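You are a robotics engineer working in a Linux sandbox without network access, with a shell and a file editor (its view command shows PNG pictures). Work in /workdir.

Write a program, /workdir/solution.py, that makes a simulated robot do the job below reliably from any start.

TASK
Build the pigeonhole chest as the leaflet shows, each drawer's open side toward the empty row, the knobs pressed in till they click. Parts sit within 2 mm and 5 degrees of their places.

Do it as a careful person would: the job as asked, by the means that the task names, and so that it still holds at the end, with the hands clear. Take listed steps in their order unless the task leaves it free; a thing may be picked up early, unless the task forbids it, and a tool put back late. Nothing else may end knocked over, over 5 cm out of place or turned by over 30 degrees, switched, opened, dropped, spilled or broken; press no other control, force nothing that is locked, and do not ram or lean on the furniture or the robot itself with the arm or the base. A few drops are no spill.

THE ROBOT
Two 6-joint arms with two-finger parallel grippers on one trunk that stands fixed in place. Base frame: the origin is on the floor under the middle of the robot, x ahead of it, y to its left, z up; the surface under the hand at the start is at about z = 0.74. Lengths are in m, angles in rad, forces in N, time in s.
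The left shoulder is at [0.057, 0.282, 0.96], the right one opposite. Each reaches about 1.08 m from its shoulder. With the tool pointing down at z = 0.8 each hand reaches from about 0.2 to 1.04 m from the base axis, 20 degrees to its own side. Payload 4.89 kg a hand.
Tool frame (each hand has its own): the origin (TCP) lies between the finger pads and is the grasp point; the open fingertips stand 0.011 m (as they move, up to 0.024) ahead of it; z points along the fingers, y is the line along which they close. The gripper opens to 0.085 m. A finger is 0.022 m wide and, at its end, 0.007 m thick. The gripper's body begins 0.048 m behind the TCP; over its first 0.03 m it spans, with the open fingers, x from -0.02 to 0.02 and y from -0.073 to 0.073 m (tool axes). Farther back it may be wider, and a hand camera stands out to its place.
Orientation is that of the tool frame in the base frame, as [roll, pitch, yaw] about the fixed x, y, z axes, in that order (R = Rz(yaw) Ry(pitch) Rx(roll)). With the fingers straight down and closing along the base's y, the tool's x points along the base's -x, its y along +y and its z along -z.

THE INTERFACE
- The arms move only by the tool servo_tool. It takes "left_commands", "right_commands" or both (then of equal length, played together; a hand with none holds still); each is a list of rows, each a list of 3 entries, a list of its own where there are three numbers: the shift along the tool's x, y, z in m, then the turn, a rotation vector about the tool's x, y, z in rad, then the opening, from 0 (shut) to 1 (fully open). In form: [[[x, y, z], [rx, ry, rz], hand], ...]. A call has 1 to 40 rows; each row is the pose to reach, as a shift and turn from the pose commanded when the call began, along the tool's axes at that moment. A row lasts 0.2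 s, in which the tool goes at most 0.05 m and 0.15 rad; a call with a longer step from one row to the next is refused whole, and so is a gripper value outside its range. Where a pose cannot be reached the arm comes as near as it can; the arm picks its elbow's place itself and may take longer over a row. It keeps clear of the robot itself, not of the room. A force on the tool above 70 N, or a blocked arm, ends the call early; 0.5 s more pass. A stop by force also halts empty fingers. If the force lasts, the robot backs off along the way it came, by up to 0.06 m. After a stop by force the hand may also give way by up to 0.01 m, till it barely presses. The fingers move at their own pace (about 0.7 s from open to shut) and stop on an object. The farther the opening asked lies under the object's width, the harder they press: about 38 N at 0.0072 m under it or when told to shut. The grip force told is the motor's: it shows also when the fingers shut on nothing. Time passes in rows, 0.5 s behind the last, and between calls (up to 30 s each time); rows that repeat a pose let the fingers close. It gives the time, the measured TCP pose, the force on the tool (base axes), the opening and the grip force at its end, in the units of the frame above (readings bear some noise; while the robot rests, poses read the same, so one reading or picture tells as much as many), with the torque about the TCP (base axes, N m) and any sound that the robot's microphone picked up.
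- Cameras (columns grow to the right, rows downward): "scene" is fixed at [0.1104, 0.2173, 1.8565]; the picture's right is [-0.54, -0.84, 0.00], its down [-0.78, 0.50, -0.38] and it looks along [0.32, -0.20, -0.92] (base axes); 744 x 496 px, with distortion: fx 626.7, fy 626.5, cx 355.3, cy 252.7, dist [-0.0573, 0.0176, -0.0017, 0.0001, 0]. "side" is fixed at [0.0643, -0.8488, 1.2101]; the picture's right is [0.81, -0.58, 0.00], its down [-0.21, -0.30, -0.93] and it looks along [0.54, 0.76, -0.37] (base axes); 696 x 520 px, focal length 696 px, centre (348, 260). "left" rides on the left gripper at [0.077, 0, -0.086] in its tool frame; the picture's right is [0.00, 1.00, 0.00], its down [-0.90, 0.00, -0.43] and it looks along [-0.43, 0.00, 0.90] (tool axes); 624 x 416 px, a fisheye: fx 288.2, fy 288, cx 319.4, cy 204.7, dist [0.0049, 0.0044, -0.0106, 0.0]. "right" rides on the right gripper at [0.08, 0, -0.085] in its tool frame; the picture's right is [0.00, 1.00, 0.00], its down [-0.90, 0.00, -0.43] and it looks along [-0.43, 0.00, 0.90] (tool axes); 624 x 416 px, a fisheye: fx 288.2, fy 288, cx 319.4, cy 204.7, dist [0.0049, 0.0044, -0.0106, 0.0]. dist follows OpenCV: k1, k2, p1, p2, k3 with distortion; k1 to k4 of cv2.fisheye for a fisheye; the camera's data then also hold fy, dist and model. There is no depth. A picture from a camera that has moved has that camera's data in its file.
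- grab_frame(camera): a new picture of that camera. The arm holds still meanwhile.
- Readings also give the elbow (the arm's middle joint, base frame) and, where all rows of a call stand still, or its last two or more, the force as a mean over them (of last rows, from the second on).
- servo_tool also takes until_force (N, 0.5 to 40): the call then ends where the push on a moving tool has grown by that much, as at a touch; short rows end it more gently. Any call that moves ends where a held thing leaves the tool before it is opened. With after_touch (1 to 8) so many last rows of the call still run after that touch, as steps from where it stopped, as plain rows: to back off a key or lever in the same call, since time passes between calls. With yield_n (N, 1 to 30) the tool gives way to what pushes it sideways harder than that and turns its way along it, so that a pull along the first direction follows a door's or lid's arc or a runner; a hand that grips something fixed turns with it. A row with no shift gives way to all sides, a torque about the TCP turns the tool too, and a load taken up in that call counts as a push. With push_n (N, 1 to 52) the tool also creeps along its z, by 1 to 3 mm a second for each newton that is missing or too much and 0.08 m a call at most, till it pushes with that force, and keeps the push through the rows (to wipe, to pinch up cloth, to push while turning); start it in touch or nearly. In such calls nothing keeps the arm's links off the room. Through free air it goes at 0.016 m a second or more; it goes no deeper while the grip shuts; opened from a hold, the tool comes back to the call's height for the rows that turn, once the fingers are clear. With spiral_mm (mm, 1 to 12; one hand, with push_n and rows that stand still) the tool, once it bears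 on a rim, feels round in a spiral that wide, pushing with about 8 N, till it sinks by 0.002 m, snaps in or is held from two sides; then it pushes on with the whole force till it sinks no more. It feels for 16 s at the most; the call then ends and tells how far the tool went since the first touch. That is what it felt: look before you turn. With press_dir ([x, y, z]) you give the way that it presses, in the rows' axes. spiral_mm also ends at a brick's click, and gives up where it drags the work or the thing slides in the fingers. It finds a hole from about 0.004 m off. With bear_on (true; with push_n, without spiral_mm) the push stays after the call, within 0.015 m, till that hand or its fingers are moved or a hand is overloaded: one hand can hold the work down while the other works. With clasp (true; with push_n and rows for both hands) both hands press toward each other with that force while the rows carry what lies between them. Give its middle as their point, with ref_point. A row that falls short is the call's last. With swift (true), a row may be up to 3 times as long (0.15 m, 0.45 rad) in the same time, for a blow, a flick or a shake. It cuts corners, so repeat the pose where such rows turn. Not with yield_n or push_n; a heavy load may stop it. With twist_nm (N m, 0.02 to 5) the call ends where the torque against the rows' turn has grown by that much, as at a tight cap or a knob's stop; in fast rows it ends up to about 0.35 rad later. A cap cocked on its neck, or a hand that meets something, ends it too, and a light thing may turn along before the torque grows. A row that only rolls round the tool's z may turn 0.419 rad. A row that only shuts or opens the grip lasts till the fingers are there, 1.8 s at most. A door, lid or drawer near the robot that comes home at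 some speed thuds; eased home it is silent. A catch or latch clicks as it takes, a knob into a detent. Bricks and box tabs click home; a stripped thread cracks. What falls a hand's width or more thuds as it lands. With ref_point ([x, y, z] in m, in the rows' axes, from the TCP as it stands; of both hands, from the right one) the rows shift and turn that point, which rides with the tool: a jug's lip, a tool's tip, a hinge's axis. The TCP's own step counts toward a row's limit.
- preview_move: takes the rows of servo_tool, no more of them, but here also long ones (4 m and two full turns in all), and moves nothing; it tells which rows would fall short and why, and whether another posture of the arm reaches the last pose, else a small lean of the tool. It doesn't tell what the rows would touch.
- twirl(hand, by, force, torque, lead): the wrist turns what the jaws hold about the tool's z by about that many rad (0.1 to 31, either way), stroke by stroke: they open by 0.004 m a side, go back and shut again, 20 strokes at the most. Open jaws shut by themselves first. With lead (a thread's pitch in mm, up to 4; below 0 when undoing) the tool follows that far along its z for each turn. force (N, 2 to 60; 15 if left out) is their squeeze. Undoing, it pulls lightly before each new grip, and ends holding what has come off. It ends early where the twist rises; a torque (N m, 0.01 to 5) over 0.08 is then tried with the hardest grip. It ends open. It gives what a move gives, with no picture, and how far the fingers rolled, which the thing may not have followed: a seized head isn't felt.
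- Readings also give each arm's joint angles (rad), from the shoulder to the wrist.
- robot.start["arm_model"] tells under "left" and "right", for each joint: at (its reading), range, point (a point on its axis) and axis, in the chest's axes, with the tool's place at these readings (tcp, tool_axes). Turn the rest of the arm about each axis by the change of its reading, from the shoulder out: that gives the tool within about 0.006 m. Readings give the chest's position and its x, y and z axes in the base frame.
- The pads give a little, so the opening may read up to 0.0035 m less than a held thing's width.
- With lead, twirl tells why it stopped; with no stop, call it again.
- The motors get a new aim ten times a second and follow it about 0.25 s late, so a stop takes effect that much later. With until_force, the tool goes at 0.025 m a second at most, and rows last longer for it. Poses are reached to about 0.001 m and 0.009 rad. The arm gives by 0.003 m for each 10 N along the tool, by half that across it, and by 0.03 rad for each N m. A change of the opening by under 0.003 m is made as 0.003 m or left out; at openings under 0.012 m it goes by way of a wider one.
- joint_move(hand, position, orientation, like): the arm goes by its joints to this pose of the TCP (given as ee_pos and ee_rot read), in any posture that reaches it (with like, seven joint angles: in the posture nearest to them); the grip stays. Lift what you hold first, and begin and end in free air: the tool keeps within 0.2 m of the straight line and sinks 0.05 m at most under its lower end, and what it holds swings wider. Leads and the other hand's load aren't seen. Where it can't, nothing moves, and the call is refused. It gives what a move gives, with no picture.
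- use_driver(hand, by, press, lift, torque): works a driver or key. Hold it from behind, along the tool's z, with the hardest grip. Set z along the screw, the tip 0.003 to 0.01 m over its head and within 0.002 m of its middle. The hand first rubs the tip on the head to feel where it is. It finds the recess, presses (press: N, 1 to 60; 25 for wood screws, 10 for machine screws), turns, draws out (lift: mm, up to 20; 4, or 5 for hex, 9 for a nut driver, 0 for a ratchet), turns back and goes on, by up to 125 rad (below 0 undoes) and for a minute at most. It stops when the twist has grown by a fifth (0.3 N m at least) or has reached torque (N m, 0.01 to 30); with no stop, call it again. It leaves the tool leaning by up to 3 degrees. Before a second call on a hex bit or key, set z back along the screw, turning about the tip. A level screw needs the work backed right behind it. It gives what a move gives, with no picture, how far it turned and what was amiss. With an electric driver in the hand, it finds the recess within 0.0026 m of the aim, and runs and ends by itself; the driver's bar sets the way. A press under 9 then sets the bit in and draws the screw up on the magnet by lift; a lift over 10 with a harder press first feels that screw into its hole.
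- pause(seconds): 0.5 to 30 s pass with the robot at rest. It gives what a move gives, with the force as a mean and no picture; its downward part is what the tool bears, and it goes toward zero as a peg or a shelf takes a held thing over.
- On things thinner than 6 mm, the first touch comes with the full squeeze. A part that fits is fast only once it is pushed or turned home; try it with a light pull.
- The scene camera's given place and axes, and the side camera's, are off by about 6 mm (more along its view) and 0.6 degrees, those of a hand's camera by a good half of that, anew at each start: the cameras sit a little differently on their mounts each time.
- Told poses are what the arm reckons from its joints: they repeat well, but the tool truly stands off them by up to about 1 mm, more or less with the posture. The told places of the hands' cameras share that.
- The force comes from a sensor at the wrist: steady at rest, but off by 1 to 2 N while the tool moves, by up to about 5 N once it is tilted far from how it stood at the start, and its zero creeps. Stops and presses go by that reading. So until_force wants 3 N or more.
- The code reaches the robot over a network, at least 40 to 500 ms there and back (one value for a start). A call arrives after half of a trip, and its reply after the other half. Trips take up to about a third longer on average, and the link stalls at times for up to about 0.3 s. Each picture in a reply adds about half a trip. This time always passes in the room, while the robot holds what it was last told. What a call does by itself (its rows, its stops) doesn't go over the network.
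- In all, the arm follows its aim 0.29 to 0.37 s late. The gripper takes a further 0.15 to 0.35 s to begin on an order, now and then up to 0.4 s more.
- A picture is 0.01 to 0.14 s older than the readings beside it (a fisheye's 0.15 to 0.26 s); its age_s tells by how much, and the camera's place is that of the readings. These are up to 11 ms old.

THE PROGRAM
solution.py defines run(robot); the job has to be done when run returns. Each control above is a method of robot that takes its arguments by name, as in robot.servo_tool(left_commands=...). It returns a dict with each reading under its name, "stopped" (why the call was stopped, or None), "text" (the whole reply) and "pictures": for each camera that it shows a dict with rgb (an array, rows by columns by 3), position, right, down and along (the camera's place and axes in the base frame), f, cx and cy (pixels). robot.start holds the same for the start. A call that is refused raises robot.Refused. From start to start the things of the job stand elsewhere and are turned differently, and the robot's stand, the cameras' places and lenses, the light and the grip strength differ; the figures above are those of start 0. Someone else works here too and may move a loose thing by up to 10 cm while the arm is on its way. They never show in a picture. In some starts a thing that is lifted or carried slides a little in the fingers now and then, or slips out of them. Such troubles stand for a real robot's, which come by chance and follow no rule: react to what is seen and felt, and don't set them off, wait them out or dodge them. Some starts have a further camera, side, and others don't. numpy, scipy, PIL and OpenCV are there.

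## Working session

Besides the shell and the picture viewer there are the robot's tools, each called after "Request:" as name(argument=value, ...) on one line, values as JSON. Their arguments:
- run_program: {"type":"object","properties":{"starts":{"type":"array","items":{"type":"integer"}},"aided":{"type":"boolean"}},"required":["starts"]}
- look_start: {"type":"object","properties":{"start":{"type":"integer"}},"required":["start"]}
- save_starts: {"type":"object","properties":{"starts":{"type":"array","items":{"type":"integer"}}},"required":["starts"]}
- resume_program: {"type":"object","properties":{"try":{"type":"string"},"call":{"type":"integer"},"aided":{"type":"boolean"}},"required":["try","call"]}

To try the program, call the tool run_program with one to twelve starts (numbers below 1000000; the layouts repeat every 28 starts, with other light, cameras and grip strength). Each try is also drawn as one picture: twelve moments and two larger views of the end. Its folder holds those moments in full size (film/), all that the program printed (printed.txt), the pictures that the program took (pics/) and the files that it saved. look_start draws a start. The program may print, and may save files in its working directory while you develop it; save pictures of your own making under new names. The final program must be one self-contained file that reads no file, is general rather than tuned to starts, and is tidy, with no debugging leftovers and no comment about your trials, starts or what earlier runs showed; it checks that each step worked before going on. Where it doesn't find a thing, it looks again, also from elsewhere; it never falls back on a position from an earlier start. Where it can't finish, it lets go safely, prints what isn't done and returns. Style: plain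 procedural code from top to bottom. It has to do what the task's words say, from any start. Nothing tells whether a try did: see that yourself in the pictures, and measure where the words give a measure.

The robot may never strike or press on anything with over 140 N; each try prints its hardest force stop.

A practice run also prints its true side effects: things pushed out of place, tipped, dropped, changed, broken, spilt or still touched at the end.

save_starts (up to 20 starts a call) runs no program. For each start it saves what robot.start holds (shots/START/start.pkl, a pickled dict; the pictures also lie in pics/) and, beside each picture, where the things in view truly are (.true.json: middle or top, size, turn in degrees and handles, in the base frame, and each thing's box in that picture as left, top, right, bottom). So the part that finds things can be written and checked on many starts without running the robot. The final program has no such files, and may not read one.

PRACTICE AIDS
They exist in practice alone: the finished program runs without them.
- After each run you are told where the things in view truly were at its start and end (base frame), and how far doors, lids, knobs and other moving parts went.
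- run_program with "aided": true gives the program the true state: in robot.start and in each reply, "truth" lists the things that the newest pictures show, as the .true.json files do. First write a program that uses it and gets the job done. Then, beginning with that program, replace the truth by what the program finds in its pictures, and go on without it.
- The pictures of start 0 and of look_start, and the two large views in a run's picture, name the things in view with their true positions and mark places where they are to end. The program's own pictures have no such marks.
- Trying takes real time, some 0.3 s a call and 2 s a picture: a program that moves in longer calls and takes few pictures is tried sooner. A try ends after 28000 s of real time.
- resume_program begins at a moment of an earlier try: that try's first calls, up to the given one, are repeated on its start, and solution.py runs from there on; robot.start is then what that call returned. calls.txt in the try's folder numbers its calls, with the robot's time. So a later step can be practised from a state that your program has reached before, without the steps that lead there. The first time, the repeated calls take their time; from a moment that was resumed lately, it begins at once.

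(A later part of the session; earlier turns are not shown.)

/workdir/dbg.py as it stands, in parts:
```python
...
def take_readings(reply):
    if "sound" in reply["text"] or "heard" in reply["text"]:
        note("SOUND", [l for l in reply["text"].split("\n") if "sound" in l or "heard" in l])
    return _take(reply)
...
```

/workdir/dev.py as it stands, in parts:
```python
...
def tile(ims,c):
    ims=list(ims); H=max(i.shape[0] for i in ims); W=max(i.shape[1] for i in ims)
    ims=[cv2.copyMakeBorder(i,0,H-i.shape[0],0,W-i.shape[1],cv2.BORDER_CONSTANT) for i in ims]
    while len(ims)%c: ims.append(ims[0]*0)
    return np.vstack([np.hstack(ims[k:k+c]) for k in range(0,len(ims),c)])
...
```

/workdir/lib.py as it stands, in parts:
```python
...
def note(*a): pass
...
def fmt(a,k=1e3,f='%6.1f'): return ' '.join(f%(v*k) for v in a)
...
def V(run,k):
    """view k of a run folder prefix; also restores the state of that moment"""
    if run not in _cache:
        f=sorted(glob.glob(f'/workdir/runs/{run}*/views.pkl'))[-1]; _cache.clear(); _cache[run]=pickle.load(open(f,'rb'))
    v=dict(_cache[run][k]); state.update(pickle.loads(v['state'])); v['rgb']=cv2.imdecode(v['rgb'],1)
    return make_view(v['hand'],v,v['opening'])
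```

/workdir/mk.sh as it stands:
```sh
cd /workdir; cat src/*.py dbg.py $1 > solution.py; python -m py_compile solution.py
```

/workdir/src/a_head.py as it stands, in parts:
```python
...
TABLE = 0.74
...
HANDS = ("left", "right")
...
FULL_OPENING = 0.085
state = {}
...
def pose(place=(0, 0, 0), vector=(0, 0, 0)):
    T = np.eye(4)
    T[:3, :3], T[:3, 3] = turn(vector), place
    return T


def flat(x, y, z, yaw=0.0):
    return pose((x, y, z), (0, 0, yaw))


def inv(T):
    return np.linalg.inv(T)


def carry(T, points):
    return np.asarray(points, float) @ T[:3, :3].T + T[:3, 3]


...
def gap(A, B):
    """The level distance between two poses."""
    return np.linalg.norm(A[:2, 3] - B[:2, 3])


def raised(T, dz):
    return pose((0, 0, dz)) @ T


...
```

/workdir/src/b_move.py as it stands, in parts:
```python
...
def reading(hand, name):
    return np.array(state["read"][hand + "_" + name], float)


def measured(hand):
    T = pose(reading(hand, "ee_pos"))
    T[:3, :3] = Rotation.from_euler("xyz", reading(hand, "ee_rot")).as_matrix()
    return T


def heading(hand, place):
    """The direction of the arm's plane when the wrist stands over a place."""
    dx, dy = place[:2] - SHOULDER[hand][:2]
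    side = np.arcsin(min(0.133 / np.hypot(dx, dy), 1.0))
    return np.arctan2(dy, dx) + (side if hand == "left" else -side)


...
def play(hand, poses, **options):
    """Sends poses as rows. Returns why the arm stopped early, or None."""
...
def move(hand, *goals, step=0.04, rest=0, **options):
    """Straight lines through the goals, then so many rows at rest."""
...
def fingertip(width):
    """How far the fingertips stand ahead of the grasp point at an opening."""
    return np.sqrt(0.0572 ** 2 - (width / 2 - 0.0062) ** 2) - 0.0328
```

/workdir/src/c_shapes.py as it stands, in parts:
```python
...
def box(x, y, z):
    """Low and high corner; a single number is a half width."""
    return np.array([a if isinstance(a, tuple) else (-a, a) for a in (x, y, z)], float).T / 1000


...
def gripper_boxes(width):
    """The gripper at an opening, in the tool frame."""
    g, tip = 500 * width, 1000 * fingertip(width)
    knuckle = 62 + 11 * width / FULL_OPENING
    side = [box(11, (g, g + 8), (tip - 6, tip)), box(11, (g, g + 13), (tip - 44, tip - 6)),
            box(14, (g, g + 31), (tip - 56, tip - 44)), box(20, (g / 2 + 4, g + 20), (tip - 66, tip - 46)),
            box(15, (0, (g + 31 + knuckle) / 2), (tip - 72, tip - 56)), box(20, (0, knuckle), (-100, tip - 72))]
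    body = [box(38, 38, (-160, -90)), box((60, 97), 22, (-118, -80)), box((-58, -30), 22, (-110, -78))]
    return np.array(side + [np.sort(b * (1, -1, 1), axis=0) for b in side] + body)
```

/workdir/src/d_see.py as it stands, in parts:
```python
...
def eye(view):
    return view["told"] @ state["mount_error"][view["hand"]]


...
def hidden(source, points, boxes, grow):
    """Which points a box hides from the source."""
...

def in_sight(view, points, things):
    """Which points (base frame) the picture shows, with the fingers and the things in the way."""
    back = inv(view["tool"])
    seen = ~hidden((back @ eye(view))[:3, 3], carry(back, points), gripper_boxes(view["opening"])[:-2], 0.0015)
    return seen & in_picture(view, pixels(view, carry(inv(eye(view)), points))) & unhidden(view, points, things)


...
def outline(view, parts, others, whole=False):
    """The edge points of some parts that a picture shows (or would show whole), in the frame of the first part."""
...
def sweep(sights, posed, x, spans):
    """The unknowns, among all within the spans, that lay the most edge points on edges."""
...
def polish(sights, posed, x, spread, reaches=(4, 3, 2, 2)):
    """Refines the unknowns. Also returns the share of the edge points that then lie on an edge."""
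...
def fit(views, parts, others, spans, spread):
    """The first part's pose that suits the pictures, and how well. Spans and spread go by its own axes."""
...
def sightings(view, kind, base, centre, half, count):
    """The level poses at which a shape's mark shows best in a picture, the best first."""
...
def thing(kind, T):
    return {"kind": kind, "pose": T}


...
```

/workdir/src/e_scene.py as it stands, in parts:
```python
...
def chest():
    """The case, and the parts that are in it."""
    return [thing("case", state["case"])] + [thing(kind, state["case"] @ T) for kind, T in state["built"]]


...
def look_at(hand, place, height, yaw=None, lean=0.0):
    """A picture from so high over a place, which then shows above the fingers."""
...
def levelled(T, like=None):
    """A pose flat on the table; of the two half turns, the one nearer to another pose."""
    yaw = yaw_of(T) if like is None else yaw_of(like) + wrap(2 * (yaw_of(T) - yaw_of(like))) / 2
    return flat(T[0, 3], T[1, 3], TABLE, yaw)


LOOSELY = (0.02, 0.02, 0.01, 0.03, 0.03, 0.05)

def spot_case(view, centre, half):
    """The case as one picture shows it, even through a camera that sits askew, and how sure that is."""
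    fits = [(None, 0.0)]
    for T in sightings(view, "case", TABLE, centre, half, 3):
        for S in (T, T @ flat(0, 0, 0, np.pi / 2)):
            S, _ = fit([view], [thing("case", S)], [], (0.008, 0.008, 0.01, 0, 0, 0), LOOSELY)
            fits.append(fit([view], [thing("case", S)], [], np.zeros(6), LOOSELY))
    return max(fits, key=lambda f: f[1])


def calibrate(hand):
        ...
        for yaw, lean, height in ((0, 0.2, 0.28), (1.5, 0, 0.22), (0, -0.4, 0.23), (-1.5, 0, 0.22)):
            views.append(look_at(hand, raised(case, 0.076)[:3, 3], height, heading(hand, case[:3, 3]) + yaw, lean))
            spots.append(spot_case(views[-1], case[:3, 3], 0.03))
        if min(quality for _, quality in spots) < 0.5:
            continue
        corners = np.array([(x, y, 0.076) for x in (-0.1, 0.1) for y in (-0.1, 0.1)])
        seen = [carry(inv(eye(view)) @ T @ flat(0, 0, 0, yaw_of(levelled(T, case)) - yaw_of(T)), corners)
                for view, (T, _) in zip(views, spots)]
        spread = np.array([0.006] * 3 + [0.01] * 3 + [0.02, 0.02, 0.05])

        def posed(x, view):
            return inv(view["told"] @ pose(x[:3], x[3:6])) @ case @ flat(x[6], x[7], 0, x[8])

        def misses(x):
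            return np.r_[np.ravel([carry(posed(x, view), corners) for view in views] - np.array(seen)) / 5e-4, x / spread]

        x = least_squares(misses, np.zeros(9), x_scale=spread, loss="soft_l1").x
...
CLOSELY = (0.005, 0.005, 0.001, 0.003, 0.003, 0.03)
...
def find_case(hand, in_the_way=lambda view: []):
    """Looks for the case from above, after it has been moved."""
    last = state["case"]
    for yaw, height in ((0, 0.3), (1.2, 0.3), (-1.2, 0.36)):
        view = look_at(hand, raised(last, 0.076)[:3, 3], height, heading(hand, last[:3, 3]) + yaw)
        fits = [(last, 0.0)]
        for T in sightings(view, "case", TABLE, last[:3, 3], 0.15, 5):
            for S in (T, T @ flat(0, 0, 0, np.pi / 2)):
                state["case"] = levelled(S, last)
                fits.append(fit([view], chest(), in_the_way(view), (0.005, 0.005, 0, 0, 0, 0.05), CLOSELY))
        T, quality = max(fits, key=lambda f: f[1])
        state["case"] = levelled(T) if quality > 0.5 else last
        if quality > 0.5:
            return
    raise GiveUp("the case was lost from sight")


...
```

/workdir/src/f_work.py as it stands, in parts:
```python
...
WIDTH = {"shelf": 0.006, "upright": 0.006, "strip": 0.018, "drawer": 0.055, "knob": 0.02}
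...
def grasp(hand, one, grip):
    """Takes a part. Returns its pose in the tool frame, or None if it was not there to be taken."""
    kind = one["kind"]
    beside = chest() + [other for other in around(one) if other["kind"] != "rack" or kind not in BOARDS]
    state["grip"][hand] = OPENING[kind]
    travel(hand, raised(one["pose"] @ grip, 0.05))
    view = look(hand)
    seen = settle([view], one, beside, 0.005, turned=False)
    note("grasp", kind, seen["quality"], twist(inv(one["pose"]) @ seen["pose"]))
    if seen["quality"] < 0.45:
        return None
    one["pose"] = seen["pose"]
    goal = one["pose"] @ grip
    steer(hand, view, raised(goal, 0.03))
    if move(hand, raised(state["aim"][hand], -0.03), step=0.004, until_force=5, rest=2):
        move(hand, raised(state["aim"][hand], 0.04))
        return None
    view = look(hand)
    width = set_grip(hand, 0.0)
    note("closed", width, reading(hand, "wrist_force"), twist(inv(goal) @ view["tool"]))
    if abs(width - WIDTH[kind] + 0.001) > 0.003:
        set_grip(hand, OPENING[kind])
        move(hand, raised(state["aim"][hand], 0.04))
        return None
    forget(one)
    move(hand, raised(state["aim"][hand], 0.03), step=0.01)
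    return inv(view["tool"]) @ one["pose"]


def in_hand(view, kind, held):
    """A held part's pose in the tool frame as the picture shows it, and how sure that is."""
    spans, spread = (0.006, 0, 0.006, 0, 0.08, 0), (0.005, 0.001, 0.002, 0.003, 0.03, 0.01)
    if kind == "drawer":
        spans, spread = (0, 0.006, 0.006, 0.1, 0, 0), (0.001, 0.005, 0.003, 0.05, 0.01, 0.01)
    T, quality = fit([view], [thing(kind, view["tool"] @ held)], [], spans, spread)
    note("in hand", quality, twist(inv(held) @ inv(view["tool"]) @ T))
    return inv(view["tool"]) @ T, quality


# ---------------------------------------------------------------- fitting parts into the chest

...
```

```bash
cd /workdir; python - <<'E'
s=open('src/e_scene.py').read()
a=s.index('def spot_case(');b=s.index('        spread = np.array([0.006] * 3')
s=s[:a]+'''def spot_case(view, guess):
    """The case as one picture shows it, even through a camera that sits askew, and how sure that is."""
    T, _ = fit([view], [thing("case", guess)], [], (0.016, 0.016, 0.012, 0, 0, 0), LOOSELY)
    return fit([view], [thing("case", T)], [], np.zeros(6), LOOSELY)


def quarter_turns(poses):
    return [T @ flat(0, 0, 0, yaw) for T in poses for yaw in (0, np.pi / 2)]


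def calibrate(hand):
    """Finds the case, and from four pictures of it how the camera really sits on the hand."""
    for centre in ((0.62, 0.0), (0.52, 0.1), (0.72, -0.1), (0.62, 0.0)):
        view = look_at(hand, (*centre, TABLE), 0.5, 0.0, -0.2)
        spots = [spot_case(view, T) for T in quarter_turns(sightings(view, "case", TABLE, centre, 0.25, 4))]
        case, quality = max(spots + [(None, 0.0)], key=lambda spot: spot[1])
        if quality < 0.5:
            continue
        case = levelled(case)
        views = [look_at(hand, raised(case, 0.076)[:3, 3], height, heading(hand, case[:3, 3]) + yaw, lean)
                 for yaw, lean, height in ((0, 0.2, 0.28), (1.5, 0, 0.22), (0, -0.4, 0.23), (-1.5, 0, 0.22))]
        spots = [spot_case(view, case) for view in views]
        if min(quality for _, quality in spots) < 0.5:
            continue
        corners = np.array([(x, y, 0.076) for x in (-0.1, 0.1) for y in (-0.1, 0.1)])
        seen = [carry(inv(eye(view)) @ T, corners) for view, (T, _) in zip(views, spots)]
'''+s[b:]
s=s.replace('''        for T in sightings(view, "case", TABLE, last[:3, 3], 0.15, 5):
            for S in (T, T @ flat(0, 0, 0, np.pi / 2)):
                state["case"] = levelled(S, last)
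                fits.append(fit([view], chest(), in_the_way(view), (0.005, 0.005, 0, 0, 0, 0.05), CLOSELY))
''','''        for T in quarter_turns(sightings(view, "case", TABLE, last[:3, 3], 0.15, 5)):
            state["case"] = levelled(T, last)
            fits.append(fit([view], chest(), in_the_way(view), (0.014, 0.014, 0, 0, 0, 0.03), CLOSELY))
''')
open('src/e_scene.py','w').write(s)
E
sh mk.sh
```

```text
(no output)
```

Request:
run_program(starts=[1])

```text
start 1: the program ran to its end; ended at 286 s after 148 calls; force stops 0; side effects: pigeon upright0 is still touched; picture: runs/011_start1/film.png
truly, at the start (base frame, m): pigeonhole case middle [0.675, -0.05, 0.782], turned -90.0 degrees; slotted shelf middle [0.66, 0.22, 0.781], turned -90.0 degrees; slotted shelf middle [0.7, 0.22, 0.781], turned -90.0 degrees; slotted upright middle [0.74, 0.22, 0.781], turned -90.0 degrees; slotted upright middle [0.78, 0.22, 0.781], turned -90.0 degrees; small drawer middle [0.587, -0.239, 0.775], turned 32.0 degrees; small drawer middle [0.578, -0.374, 0.775], turned 86.0 degrees; small drawer middle [0.63, -0.484, 0.775], turned -141.0 degrees; small drawer middle [0.697, -0.389, 0.775], turned -11.0 degrees; small drawer middle [0.745, -0.506, 0.775], turned -17.0 degrees; small drawer middle [0.745, -0.235, 0.775], turned -82.0 degrees; edge strip middle [0.458, 0.084, 0.745], turned 88.0 degrees; edge strip middle [0.501, -0.281, 0.745], turned -82.0 degrees; maple knob middle [0.617, 0.192, 0.75], turned 124.0 degrees; maple knob middle [0.522, -0.132, 0.75], turned 3.0 degrees; maple knob middle [0.54, 0.099, 0.75], turned 35.0 degrees
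truly, at the end (base frame, m): pigeonhole case middle [0.646, -0.18, 0.782], turned -90.0 degrees; slotted shelf middle [0.674, -0.174, 0.815], turned -88.0 degrees; slotted shelf middle [0.618, -0.174, 0.815], turned -90.0 degrees; slotted upright middle [0.644, -0.21, 0.873], turned -1.0 degrees; slotted upright middle [0.78, 0.22, 0.781], turned -90.0 degrees; small drawer middle [0.575, -0.312, 0.775], turned 0.0 degrees; small drawer middle [0.578, -0.374, 0.775], turned 86.0 degrees; small drawer middle [0.63, -0.484, 0.775], turned -141.0 degrees; small drawer middle [0.697, -0.389, 0.775], turned -11.0 degrees; small drawer middle [0.745, -0.506, 0.775], turned -17.0 degrees; small drawer middle [0.731, -0.316, 0.775], turned -90.0 degrees; edge strip middle [0.458, 0.084, 0.745], turned 88.0 degrees; edge strip middle [0.501, -0.281, 0.745], turned -82.0 degrees; maple knob middle [0.617, 0.192, 0.75], turned 124.0 degrees; maple knob middle [0.522, -0.132, 0.75], turned 3.0 degrees; maple knob middle [0.54, 0.099, 0.75], turned 35.0 degrees
CRASH
```

```bash
cd /workdir; cat runs/011_start1/log.txt | cut -c1-200
```

```text
  71 v15 survey [('easel', 0.76), ('block', 1.0), ('rack', 0), ('shelf', 0), ('shelf', 0), ('upright', 0), ('upright', 0), ('drawer', 1.0), ('drawer', 1.0), ('drawer', 0.94), ('drawer', 0.94), ('drawe
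  71 v15 plan shelf left
 104 v16 grasp shelf 0.9501 [-0.4 0.2 -0.1 -0.1 0.1 -3.1]
 110 v17 closed 0.006 [-0.80 0.50 0.20] [0.3 0.4 -0.6 2.4 -2.2 -2.9]
 115 v18 in hand 0.4757 [6.6 0.6 -1.2 -0.2 7.3 0.9]
 115 v18 case 0.9092 [0.2 0.3 -0.1 0.7 -0.2 0.6]
 115 v18 off [7.0 0.1 14.2 1.8 4.3 0.9]
 116 v19 in hand 0.6461 [-1.3 0.1 -3.3 -0.1 -43.8 -2.8]
 116 v19 case 0.9529 [-0.2 -0.1 -0.2 0.8 0.3 -0.1]
 116 v19 off [-2.1 0.2 -3.5 1.5 -39.5 -1.6]
 118 v20 in hand 0.5388 [0.8 -0.1 -0.7 -0.0 -5.8 -0.9]
 118 v20 case 0.9168 [-0.2 0.1 -0.2 0.3 -0.4 0.1]
 118 v20 off [1.4 -0.8 -0.8 -6.6 -8.1 -2.4]
 119 v21 in hand 0.6199 [1.3 0.1 -1.1 -0.1 -8.7 0.5]
 119 v21 case 0.9309 [0.1 -0.0 -0.1 0.8 -0.3 0.1]
 119 v21 off [1.7 0.5 -1.2 -0.9 -11.2 -2.2]
 121 v22 in hand 0.5941 [0.4 0.0 -0.5 -0.1 -2.0 0.2]
 121 v22 case 0.9292 [0.2 0.0 0.1 0.6 -0.5 -0.1]
 121 v22 off [-0.2 -0.5 -0.5 -0.1 -0.8 -1.8]
 122 v23 in hand 0.5177 [0.1 -0.0 -0.2 -0.1 0.4 0.1]
 122 v23 case 0.9222 [-0.2 -0.0 -0.2 0.4 -0.4 0.0]
 122 v23 off [0.4 0.2 -0.1 -0.3 -0.5 7.3]
 130 v23 down shelf stopped in row 24 (left hand): the force on the tool changed by as much as was asked; the commanded pose now lies on the row's line, as far along as the tool got 0.02468 [0.10 -1.1
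 133 v23 wiggle 0.02479 [-0.60 -0.80 2.80] [0.06 -0.06 0.01]
 134 v23 down shelf stopped in row 3 (left hand): the force on the tool changed by as much as was asked; the commanded pose now lies on the row's line, as far along as the tool got 0.02469 [-0.50 -0.8
 137 v23 wiggle 0.0247 [0.40 -0.40 4.50] [0.16 -0.14 -0.02]
 138 v23 down shelf stopped in row 4 (left hand): the force on the tool changed by as much as was asked; the commanded pose now lies on the row's line, as far along as the tool got 0.0247 [-0.30 -0.50
 141 v23 wiggle 0.02461 [0.40 -0.50 2.30] [0.02 -0.11 -0.04]
 142 v23 down shelf stopped in row 3 (left hand): the force on the tool changed by as much as was asked; the commanded pose now lies on the row's line, as far along as the tool got 0.02461 [0.20 -0.50
 144 v23 wiggle 0.0246 [-0.10 0.00 2.30] [-0.04 -0.05 0.01]
 146 v23 down shelf stopped in row 3 (left hand): the force on the tool changed by as much as was asked; the commanded pose now lies on the row's line, as far along as the tool got 0.0246 [0.50 -0.50 
 148 v23 wiggle 0.02451 [-1.00 0.40 4.30] [-0.01 -0.06 0.02]
 150 v23 down shelf stopped in row 4 (left hand): the force on the tool changed by as much as was asked; the commanded pose now lies on the row's line, as far along as the tool got 0.02451 [-0.40 0.10
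 152 v23 wiggle 0.02441 [0.30 -2.60 2.60] [0.02 -0.09 -0.02]
 153 v23 down shelf stopped in row 3 (left hand): the force on the tool changed by as much as was asked; the commanded pose now lies on the row's line, as far along as the tool got 0.02441 [0.30 -0.90
 156 v23 wiggle 0.0243 [-0.40 -0.70 3.10] [-0.04 -0.20 0.07]
 157 v23 down shelf stopped in row 4 (left hand): the force on the tool changed by as much as was asked; the commanded pose now lies on the row's line, as far along as the tool got 0.0243 [-0.30 -0.30
 160 v23 wiggle 0.0242 [-0.30 -1.00 2.80] [-0.03 -0.10 -0.04]
 160 v24 in hand 0.2865 [-1.7 0.6 0.0 -0.3 1.8 -14.8]
 164 v25 case 0.8798 [0.3 -0.0 -0.2 0.6 -0.4 -0.2]
 164 v25 placed shelf 0.4249 [3.0 -1.2 8.2 -26.1 -4.7 -4.7]
 164 v25 plan shelf left
 167 v26 grasp shelf 0.9495 [-0.7 0.3 -0.1 -0.0 0.2 -3.5]
 173 v27 closed 0.006 [-0.50 0.30 0.50] [-0.4 0.1 0.1 3.2 4.4 -0.4]
 178 v28 in hand 0.5189 [0.5 0.2 -0.4 -0.1 -6.3 -5.6]
 178 v28 case 0.5626 [0.1 -0.0 0.2 2.0 0.2 -0.2]
 178 v28 off [-0.1 0.5 14.7 -2.1 -8.6 -6.2]
 180 v29 in hand 0.6628 [3.2 0.0 -2.4 -0.0 -21.0 0.2]
 180 v29 case 0.5598 [-0.1 -0.0 0.2 1.8 -0.0 -0.0]
 180 v29 off [3.3 0.5 -2.7 4.3 -23.2 2.5]
 181 v30 in hand 0.6813 [1.3 0.0 -1.1 0.0 -9.9 0.3]
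 181 v30 case 0.549 [0.0 0.2 0.1 1.6 0.0 0.2]
 181 v30 off [1.6 -0.1 -1.2 -4.6 -9.1 -7.0]
 183 v31 in hand 0.6351 [1.0 0.0 -0.7 0.1 -7.7 -0.4]
 183 v31 case 0.5307 [0.0 0.0 -0.1 2.0 0.1 0.1]
 183 v31 off [0.9 -0.5 -0.3 1.7 -10.8 1.3]
 184 v32 in hand 0.6132 [0.1 0.0 -0.2 0.0 -0.6 0.6]
 184 v32 case 0.5487 [-0.2 -0.3 0.3 2.1 -0.3 0.3]
 184 v32 off [0.3 0.5 -0.5 1.8 1.1 1.8]
 186 v33 in hand 0.6277 [0.2 -0.0 -0.2 0.0 -1.0 0.6]
 186 v33 case 0.5416 [0.3 0.1 0.1 2.7 0.5 -0.1]
 186 v33 off [-0.4 -0.0 0.2 1.1 -0.8 2.5]
 194 v33 down shelf stopped in row 23 (left hand): the force on the tool changed by as much as was asked; the commanded pose now lies on the row's line, as far along as the tool got 0.02602 [-0.30 -0.
 196 v33 wiggle 0.02611 [-1.40 0.10 4.60] [-0.03 -0.07 -0.02]
 198 v33 down shelf stopped in row 4 (left hand): the force on the tool changed by as much as was asked; the commanded pose now lies on the row's line, as far along as the tool got 0.02612 [-0.70 -0.3
 200 v33 wiggle 0.02612 [-0.10 -0.10 2.80] [-0.01 -0.01 -0.03]
 201 v33 down shelf stopped in row 3 (left hand): the force on the tool changed by as much as was asked; the commanded pose now lies on the row's line, as far along as the tool got 0.02612 [-0.10 -0.1
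 204 v33 wiggle 0.02612 [-0.30 -0.10 2.90] [-0.02 -0.10 -0.08]
 205 v33 down shelf stopped in row 3 (left hand): the force on the tool changed by as much as was asked; the commanded pose now lies on the row's line, as far along as the tool got 0.02612 [0.10 -0.20
 208 v33 wiggle 0.02612 [-0.80 -0.30 5.00] [0.02 -0.15 0.00]
 209 v33 down shelf stopped in row 4 (left hand): the force on the tool changed by as much as was asked; the commanded pose now lies on the row's line, as far along as the tool got 0.02612 [-0.70 -0.4
 212 v33 wiggle 0.02602 [-0.80 0.60 4.80] [-0.05 -0.08 0.00]
 213 v33 down shelf stopped in row 3 (left hand): the force on the tool changed by as much as was asked; the commanded pose now lies on the row's line, as far along as the tool got 0.02602 [-0.10 0.00
 215 v33 wiggle 0.02601 [-0.70 0.20 2.30] [-0.05 -0.10 -0.03]
 217 v33 down shelf stopped in row 3 (left hand): the force on the tool changed by as much as was asked; the commanded pose now lies on the row's line, as far along as the tool got 0.02601 [-0.50 0.30
 219 v33 wiggle 0.02582 [0.20 -0.10 3.10] [-0.03 -0.11 0.01]
 220 v33 down shelf stopped in row 3 (left hand): the force on the tool changed by as much as was asked; the commanded pose now lies on the row's line, as far along as the tool got 0.02582 [-0.10 -0.3
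 223 v33 wiggle 0.02602 [-0.60 0.00 2.50] [0.01 -0.04 0.01]
 223 v34 in hand 0.1573 [-8.8 -0.6 0.7 0.3 -8.0 9.0]
 227 v35 case 0.5233 [-0.1 -0.2 0.1 2.5 -0.2 2.1]
 227 v35 placed shelf 0.5219 [4.4 -1.2 5.4 -6.9 15.2 9.8]
 227 v35 plan upright left
 231 v36 grasp upright 0.8593 [-0.1 0.2 -0.1 0.0 -0.1 -3.5]
 237 v37 closed 0.006 [0.20 0.20 0.50] [0.0 -0.3 0.5 4.4 -6.1 6.0]
 243 v38 in hand 0.708 [0.8 -0.4 -1.3 0.2 -8.4 -10.3]
 243 v38 case 0.02779 [1.9 -0.7 -0.7 -0.3 -0.2 18.5]
 249 v40 in hand 0.565 [0.2 0.0 -0.5 -0.0 -3.5 -1.8]
 249 v40 case 0.3778 [-0.2 0.7 -0.0 0.3 0.3 -0.4]
 260 v43 in hand 0.5354 [-0.0 -0.0 -0.2 0.0 0.4 -0.2]
 260 v43 case 0.3871 [-0.4 0.6 -0.0 -0.4 -0.5 -0.3]
 267 v45 in hand 0.4875 [-0.0 -0.1 -0.4 0.0 0.0 -0.4]
 267 v45 case 0.3767 [0.1 0.7 -0.2 -0.5 -0.2 -0.9]
 273 v47 in hand 0.5013 [-0.2 0.0 -0.1 -0.0 2.4 -0.3]
 273 v47 case 0.3907 [-0.1 0.2 0.1 0.1 -0.3 0.6]
 280 v49 in hand 0.4893 [-0.2 -0.0 -0.1 0.0 3.1 -0.0]
 280 v49 case 0.3832 [0.2 0.4 -0.1 -0.2 -0.2 7.1]
 286 v50 CRASH
Traceback (most recent call last):
  File "solution.py", line 1059, in run
    _run(robot)
    ~~~~^^^^^^^
  File "solution.py", line 1027, in run
    put_in(hand, kind, held, slot)
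    ~~~~~~^^^^^^^^^^^^^^^^^^^^^^^^
  File "solution.py", line 975, in put_in
    left = height_left(hand, held, case, slot)
  File "solution.py", line 969, in height_left
    return (inv(case @ slot) @ measured(hand) @ held)[2, 3]
                ~~~~~^~~~~~
ValueError: matmul: Input operand 0 does not have enough dimensions (has 0, gufunc core with signature (n?,k),(k,m?)->(n?,m?) requires 1)
```

View /workdir/runs/011_start1/film.png

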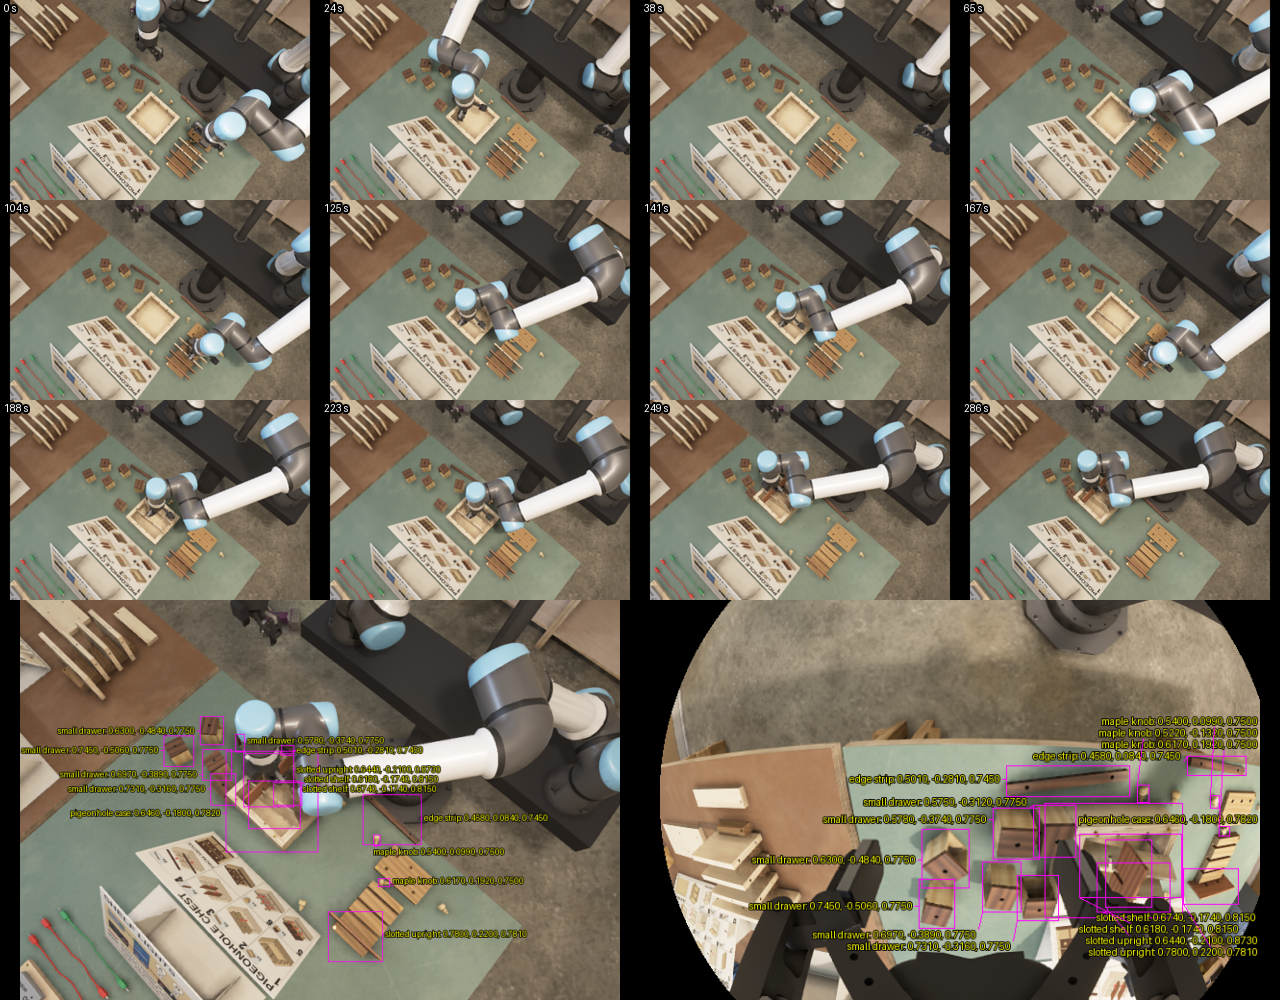

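```bash
cd /workdir; python - <<'E'
from lib import *
cv2.imwrite('v/a.png',tile([V('011',k)['rgb'][...,::-1] for k in (17,18,23,24,25,38)],3))
E
```

```text
(no output)
```

View /workdir/v/a.png

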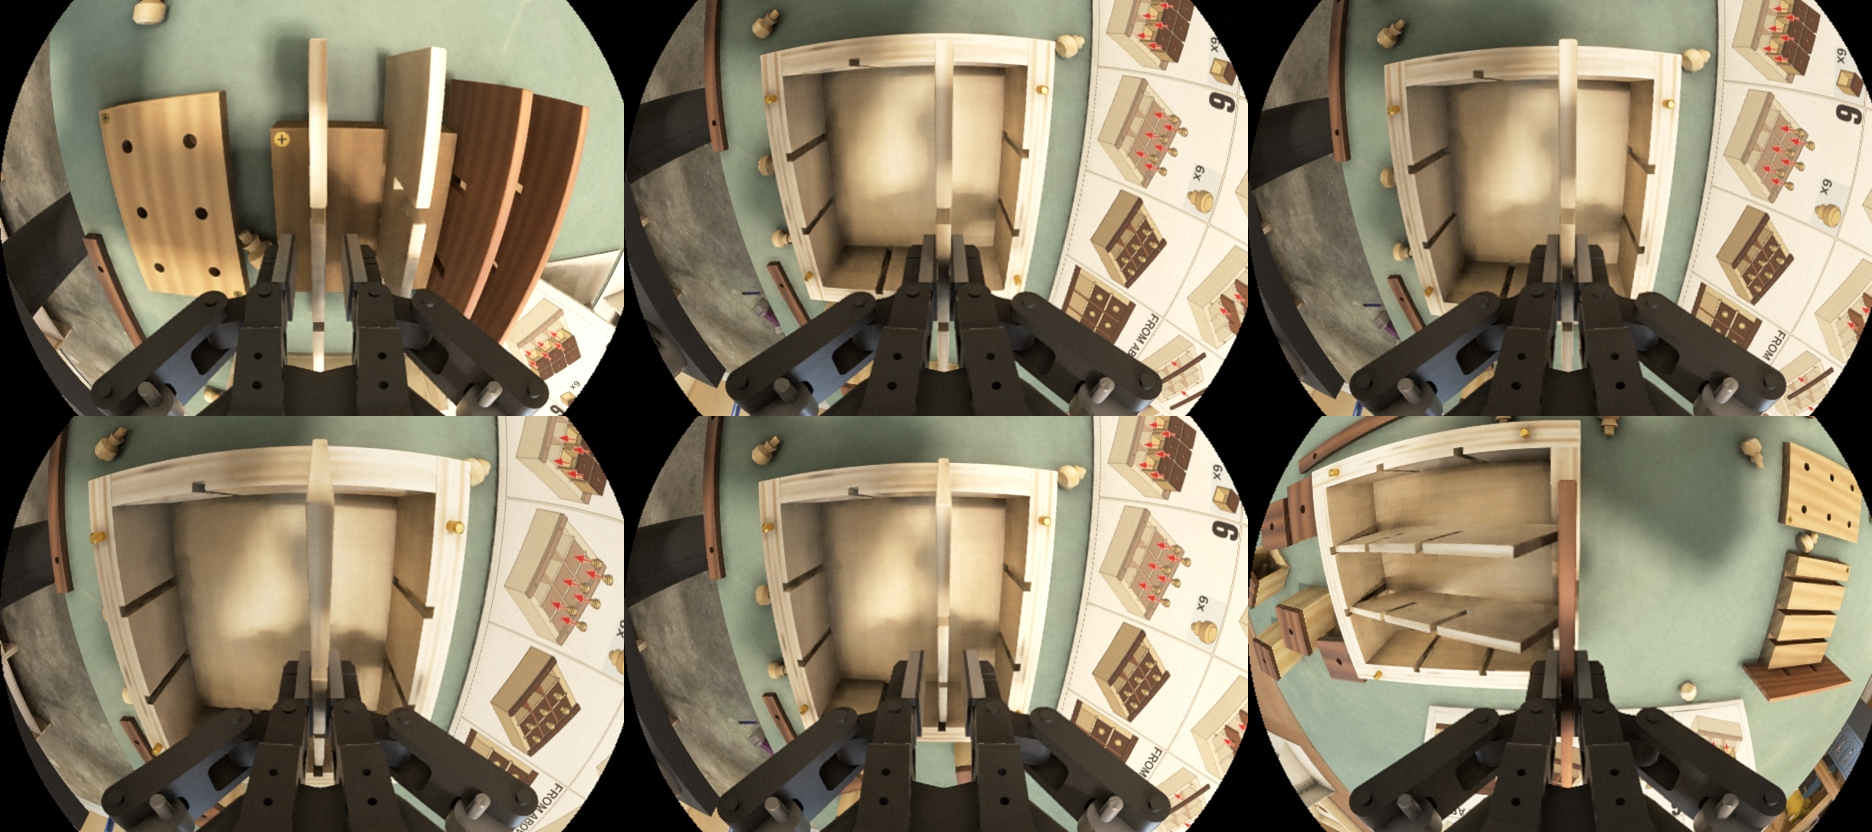

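```bash
cd /workdir; sed -n 38,54p runs/011_start1/calls.txt | cut -c1-150; cat > exp3.py <<'E'


def run(robot):
    state.update(robot=robot, read=robot.start, built=[], fixed=[], loose=[])
    take_readings(robot.pause(seconds=0.5))
    state["aim"] = {hand: measured(hand) for hand in HANDS}
    state["grip"] = {'left':0.0,'right':FULL_OPENING}
    note(state['read']['text'])
    h='left'
    # board on the block with one end only
    T0=state['aim'][h]
    move(h,raised(T0,0.1))
    T=T0.copy(); T[:3,3]=(0.56,0.22+0.075+0.088,0.92); move(h,T)
    T[2,3]=0.754+0.07+0.003; move(h,T,rest=2)
    for k in range(16):
        play(h,[raised(T,-0.001*k)]*3)
        note(k,measured(h)[2,3],reading(h,'mean force'),reading(h,'torque'),float(reading(h,'gripper_force')))
    move(h,raised(T,0.01),rest=2)
    for k,opt in enumerate([dict(until_force=2),dict(until_force=3),dict(twist_nm=0.1)]):
        G=raised(T,-0.025-0.01*k)
        if 'twist_nm' in opt: G=G@pose(vector=(0,0.02,0))
        st=move(h,G,step=0.001,**opt); note(opt,st,measured(h)[2,3],reading(h,'wrist_force'),reading(h,'torque'))
        move(h,raised(state['aim'][h],0.006),rest=2)
E
sh mk.sh exp3.py
```

```text
38 107.9 s servo_tool
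39 108.0 s grab_frame
40 110.0 s servo_tool
41 111.5 s servo_tool
42 114.7 s servo_tool
43 114.7 s grab_frame
44 116.3 s servo_tool
45 116.4 s grab_frame
46 117.8 s servo_tool
47 117.9 s grab_frame
48 119.3 s servo_tool
49 119.4 s grab_frame
50 120.8 s servo_tool
51 120.9 s grab_frame
52 122.3 s servo_tool
53 122.3 s grab_frame
54 125.0 s servo_tool
```

Request:
resume_program(try="011_start1", call=41)

```text
start 1: the program ran to its end; ended at 162 s after 28 calls; force stops 0; side effects: pigeon shelf0 is still touched; picture: runs/012_start1/film.png
truly, at the start (base frame, m): pigeonhole case middle [0.675, -0.05, 0.782], turned -90.0 degrees; slotted shelf middle [0.66, 0.22, 0.781], turned -90.0 degrees; slotted shelf middle [0.7, 0.22, 0.781], turned -90.0 degrees; slotted upright middle [0.74, 0.22, 0.781], turned -90.0 degrees; slotted upright middle [0.78, 0.22, 0.781], turned -90.0 degrees; small drawer middle [0.587, -0.239, 0.775], turned 32.0 degrees; small drawer middle [0.578, -0.374, 0.775], turned 86.0 degrees; small drawer middle [0.63, -0.484, 0.775], turned -141.0 degrees; small drawer middle [0.697, -0.389, 0.775], turned -11.0 degrees; small drawer middle [0.745, -0.506, 0.775], turned -17.0 degrees; small drawer middle [0.745, -0.235, 0.775], turned -82.0 degrees; edge strip middle [0.458, 0.084, 0.745], turned 88.0 degrees; edge strip middle [0.501, -0.281, 0.745], turned -82.0 degrees; maple knob middle [0.617, 0.192, 0.75], turned 124.0 degrees; maple knob middle [0.522, -0.132, 0.75], turned 3.0 degrees; maple knob middle [0.54, 0.099, 0.75], turned 35.0 degrees
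truly, at the end (base frame, m): pigeonhole case middle [0.675, -0.05, 0.782], turned -90.0 degrees; slotted shelf middle [0.558, 0.381, 0.782], turned -90.0 degrees; slotted shelf middle [0.7, 0.22, 0.781], turned -90.0 degrees; slotted upright middle [0.74, 0.22, 0.781], turned -90.0 degrees; slotted upright middle [0.78, 0.22, 0.781], turned -90.0 degrees; small drawer middle [0.587, -0.239, 0.775], turned 32.0 degrees; small drawer middle [0.578, -0.374, 0.775], turned 86.0 degrees; small drawer middle [0.63, -0.484, 0.775], turned -141.0 degrees; small drawer middle [0.697, -0.389, 0.775], turned -11.0 degrees; small drawer middle [0.745, -0.506, 0.775], turned -17.0 degrees; small drawer middle [0.745, -0.235, 0.775], turned -82.0 degrees; edge strip middle [0.458, 0.084, 0.745], turned 88.0 degrees; edge strip middle [0.501, -0.281, 0.745], turned -82.0 degrees; maple knob middle [0.617, 0.192, 0.75], turned 124.0 degrees; maple knob middle [0.522, -0.132, 0.75], turned 3.0 degrees; maple knob middle [0.54, 0.099, 0.75], turned 35.0 degrees
```

```bash
cd /workdir; cat runs/012*/log.txt | cut -c1-260
```

```text
 113 v-1 time_s: 112.6
left_ee_pos: [0.6608, 0.2198, 0.8466]
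left_ee_rot: [3.136, -0.004, 1.569]
left_wrist_force: [-0.3, 0.1, -0.7]
left_mean force: [-0.19, 0.11, -0.66]
left_torque: [-0.03, -0.07, -0.03]
left_grip_width: 0.006
left_gripper_force: 23.0
left_joint angles: [0.11, 0.515, 0.0, 1.719, 2.239, 1.576, -1.463]
left_elbow: [0.267, 0.3899, 1.33]
right_ee_pos: [0.42, -0.4498, 1.0497]
right_ee_rot: [3
 119 v-1 0 0.8294 [0.17 0.41 5.92] [-0.13 -0.11 0.03] 23.8
 120 v-1 1 0.8285 [-0.15 0.68 6.07] [-0.16 -0.12 0.02] 23.9
 122 v-1 2 0.8277 [-0.24 1.16 6.54] [-0.15 -0.10 0.03] 23.6
 123 v-1 3 0.8264 [-0.11 1.48 6.40] [-0.19 -0.12 0.02] 24.1
 124 v-1 4 0.8254 [-0.43 1.90 6.62] [-0.18 -0.11 0.03] 23.9
 126 v-1 5 0.8244 [-0.35 1.69 5.92] [-0.20 -0.08 0.03] 23.6
 127 v-1 6 0.8235 [-0.41 1.77 6.97] [-0.13 -0.03 0.02] 23.2
 128 v-1 7 0.8234 [-0.98 0.41 8.71] [-0.12 -0.03 0.07] 23
 130 v-1 8 0.8233 [-0.84 1.74 10.94] [-0.06 -0.05 0.05] 23.8
 131 v-1 9 0.8232 [-1.00 1.68 13.36] [-0.06 -0.02 0.06] 23.8
 132 v-1 10 0.8231 [-1.15 1.52 15.62] [-0.01 -0.03 0.07] 23.9
 134 v-1 11 0.8216 [-0.68 -0.13 15.63] [-0.02 -0.04 0.10] 23.9
 135 v-1 12 0.8207 [-0.89 0.64 15.70] [0.08 -0.07 0.10] 24
 136 v-1 13 0.8205 [-0.81 -0.74 15.67] [0.03 -0.09 0.07] 24.1
 138 v-1 14 0.819 [-0.80 -0.12 15.51] [0.02 -0.05 0.07] 23.9
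 139 v-1 15 0.8181 [-0.67 -0.72 15.77] [0.00 -0.02 0.08] 23.8
 145 v-1 {'until_force': 2} stopped in row 21 (left hand): the force on the tool changed by as much as was asked; the commanded pose now lies on the row's line, as far along as the tool got 0.8194 [-0.50 0.10 0.40] [-0.11 -0.08 0.01]
 149 v-1 {'until_force': 3} stopped in row 9 (left hand): the force on the tool changed by as much as was asked; the commanded pose now lies on the row's line, as far along as the tool got 0.8196 [-0.60 -0.10 0.90] [-0.06 -0.11 0.00]
 161 v-1 {'twist_nm': 0.1} None 0.7881 [-0.60 0.10 15.80] [-0.02 -0.07 0.02]
```

```bash
cd /workdir; python - <<'E'
s=open('src/c_shapes.py').read()
a=s.index('    side = [box(11');b=s.index('    return np.array(side')
s=s[:a]+'''    side = [box(11, (g, g + 8), (tip - 6, tip)), box(11, (g, g + 13), (tip - 44, tip - 6)),
            box(14, (g, g + 31), (tip - 56, tip - 44)), box(20, (g / 2 + 4, g + 20), (tip - 66, tip - 46)),
            box(15, (g / 2 + 4, (g + 31 + knuckle) / 2), (tip - 72, tip - 56)),
            box(20, (g / 4 + 4, knuckle), (-100, tip - 72))]
    body = [box(20, 38, (-100, -63)), box(38, 38, (-160, -90)),
            box((60, 97), 22, (-118, -80)), box((-58, -30), 22, (-110, -78))]
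'''+s[b:]
open('src/c_shapes.py','w').write(s)
s=open('src/d_see.py').read()
s=s.replace('''def in_sight(view, points, things):
    """Which points (base frame) the picture shows, with the fingers and the things in the way."""
    back = inv(view["tool"])
    seen = ~hidden((back @ eye(view))[:3, 3], carry(back, points), gripper_boxes(view["opening"])[:-2], 0.0015)
''','''def in_sight(view, points, things):
    """Which points (base frame) the picture shows, with the fingers and the things in the way."""
    back = inv(view["tool"])
    fingers = gripper_boxes(view["opening"])[:-2]
    seen = ~hidden((back @ eye(view))[:3, 3], carry(back, points), fingers, np.array([0.0015, 0.0005, 0.0015]))
''')
open('src/d_see.py','w').write(s)
s=open('src/f_work.py').read()
a=s.index('def in_hand(');b=s.index('# ---------------------------------------------------------------- fitting parts')
s=s[:a]+'''def in_hand(view, kind, held, spans=(0, 0, 0), spread=(2e-4, 2e-4, 0.002)):
    """A held part's pose in the tool frame as the picture shows it, and how sure that is.

    Spans and spread go for the ways it can slide between the pads: along x, along z, and about y."""
    edges = outline(view, [thing(kind, view["tool"] @ held)], [])
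    pads = pose((0, 0, fingertip(WIDTH[kind]) - 0.008))

    def slid(x):
        return pads @ pose(x[:3], x[3:6]) @ inv(pads) @ held

    def posed(x, view):
        return inv(eye(view)) @ view["tool"] @ np.diag([1, 1 + x[6], 1, 1]) @ slid(x)

    x = np.zeros(7)
    if any(spans):
        x = sweep([(view, edges)], posed, x, np.array([spans[0], 0, spans[1], 0, spans[2], 0, 0]))
    swelling = 1e-4 / WIDTH[kind]
    x, quality = polish([(view, edges)], posed, x, np.array([spread[0], 0.001, spread[1], 0.002, spread[2], 0.01, swelling]))
    note("  in hand", quality, x)
    return slid(x), quality


def squared(T):
    """A pose in the tool frame, turned the little that the flat pads turn a part as they close."""
    k = np.abs(T[1, :3]).argmax()
    return pose(T[:3, 3]) @ pose(vector=np.cross(T[:3, k] * np.sign(T[1, k]), (0, 1, 0))) @ pose(-T[:3, 3]) @ T


'''+s[b:]
s=s.replace('''    return inv(view["tool"]) @ one["pose"]
''','''    held = squared(inv(view["tool"]) @ one["pose"])
    held[1, 3] = 0.0
    return held
''')
open('src/f_work.py','w').write(s)
E
python - <<'E'
import lib; from lib import *
lib.note=lambda *a: print(a[0],'%.2f'%a[1],fmt(a[2]),end=' |')
for g,ks,kind in ((17,(18,19,21,23,24),'shelf'),(27,(28,30,33,34),'shelf'),(37,(38,40,41,43,45),'upright')):
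    v=V('011',g); one=min([t for t in state['loose'] if t['kind']==kind],key=lambda t:gap(t['pose'],v['tool']))
    held=squared(inv(v['tool'])@one['pose']); held[1,3]=0
    for k in ks:
        v=V('011',k); print(k,end=''); in_hand(v,kind,held); in_hand(v,kind,held,(0.005,0.005,0.15),(0.005,0.005,0.1)); print()
E
```

```text
18  in hand 0.58    0.1    0.1    0.1   -0.0   -0.1    3.4   -2.8 |  in hand 0.55    1.0    0.1   -0.8   -0.0    7.9    3.3   -6.2 |
19  in hand 0.47    0.1    0.0    0.1    0.0   -0.2    5.9  -12.5 |  in hand 0.54   -0.8    0.1    1.1    0.1  -16.4    6.9  -14.3 |
21  in hand 0.50    0.1   -0.0    0.1    0.0   -0.1    4.9   -2.8 |  in hand 0.49   -0.7    0.0    1.1    0.0  -13.4    5.3   -2.6 |
23  in hand 0.50    0.0   -0.0    0.1    0.0   -0.1    5.3   -4.0 |  in hand 0.52   -0.7   -0.0    1.0    0.0  -13.2    5.7   -0.3 |
24  in hand 0.11    0.0   -0.4    0.0   -0.0    0.1    4.0   -4.4 |  in hand 0.48    4.8    0.1   -4.9    0.0  264.1    7.7   -2.0 |
28  in hand 0.55    0.0    0.1    0.1    0.0   -0.1    6.1  -16.5 |  in hand 0.57   -0.1    0.1    0.5   -0.0   -4.1    6.0  -14.3 |
30  in hand 0.49    0.1    0.2    0.1    0.0   -0.0    4.2  -23.3 |  in hand 0.55   -0.7    0.2    1.1    0.0   -9.7    3.9  -19.5 |
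33  in hand 0.48    0.1    0.1    0.1   -0.0   -0.1    6.2  -15.5 |  in hand 0.55   -0.7    0.1    1.1    0.0  -12.0    6.1   -9.2 |
34  in hand 0.15    0.0   -0.5    0.0   -0.0    0.1    1.0   -5.5 |  in hand 0.65   -0.2    0.1   -2.2    0.1  322.5    5.2   -2.5 |
38  in hand 0.58   -0.1   -0.1    0.0   -0.0    0.1    5.2  -15.3 |  in hand 0.70    0.2   -0.1    3.8    0.0   22.5    5.3   -2.3 |
40  in hand 0.53   -0.1    0.0    0.0    0.0    0.0    4.3   -8.7 |  in hand 0.70    0.4    0.1    4.5    0.0   34.9    4.0    4.4 |
41  in hand 0.66   -0.0    0.1    0.0    0.0    0.1    3.5  -14.3 |  in hand 0.84    0.4    0.1    4.2    0.0   38.7    3.4    1.0 |
43  in hand 0.56   -0.1    0.0    0.0    0.0    0.1    4.2   -8.2 |  in hand 0.70    0.4    0.1    4.2    0.0   38.2    4.0    3.5 |
45  in hand 0.57   -0.1    0.0    0.0    0.0    0.1    4.2  -10.2 |  in hand 0.61    0.4    0.0    4.5   -0.0   34.5    4.0    3.3 |
```

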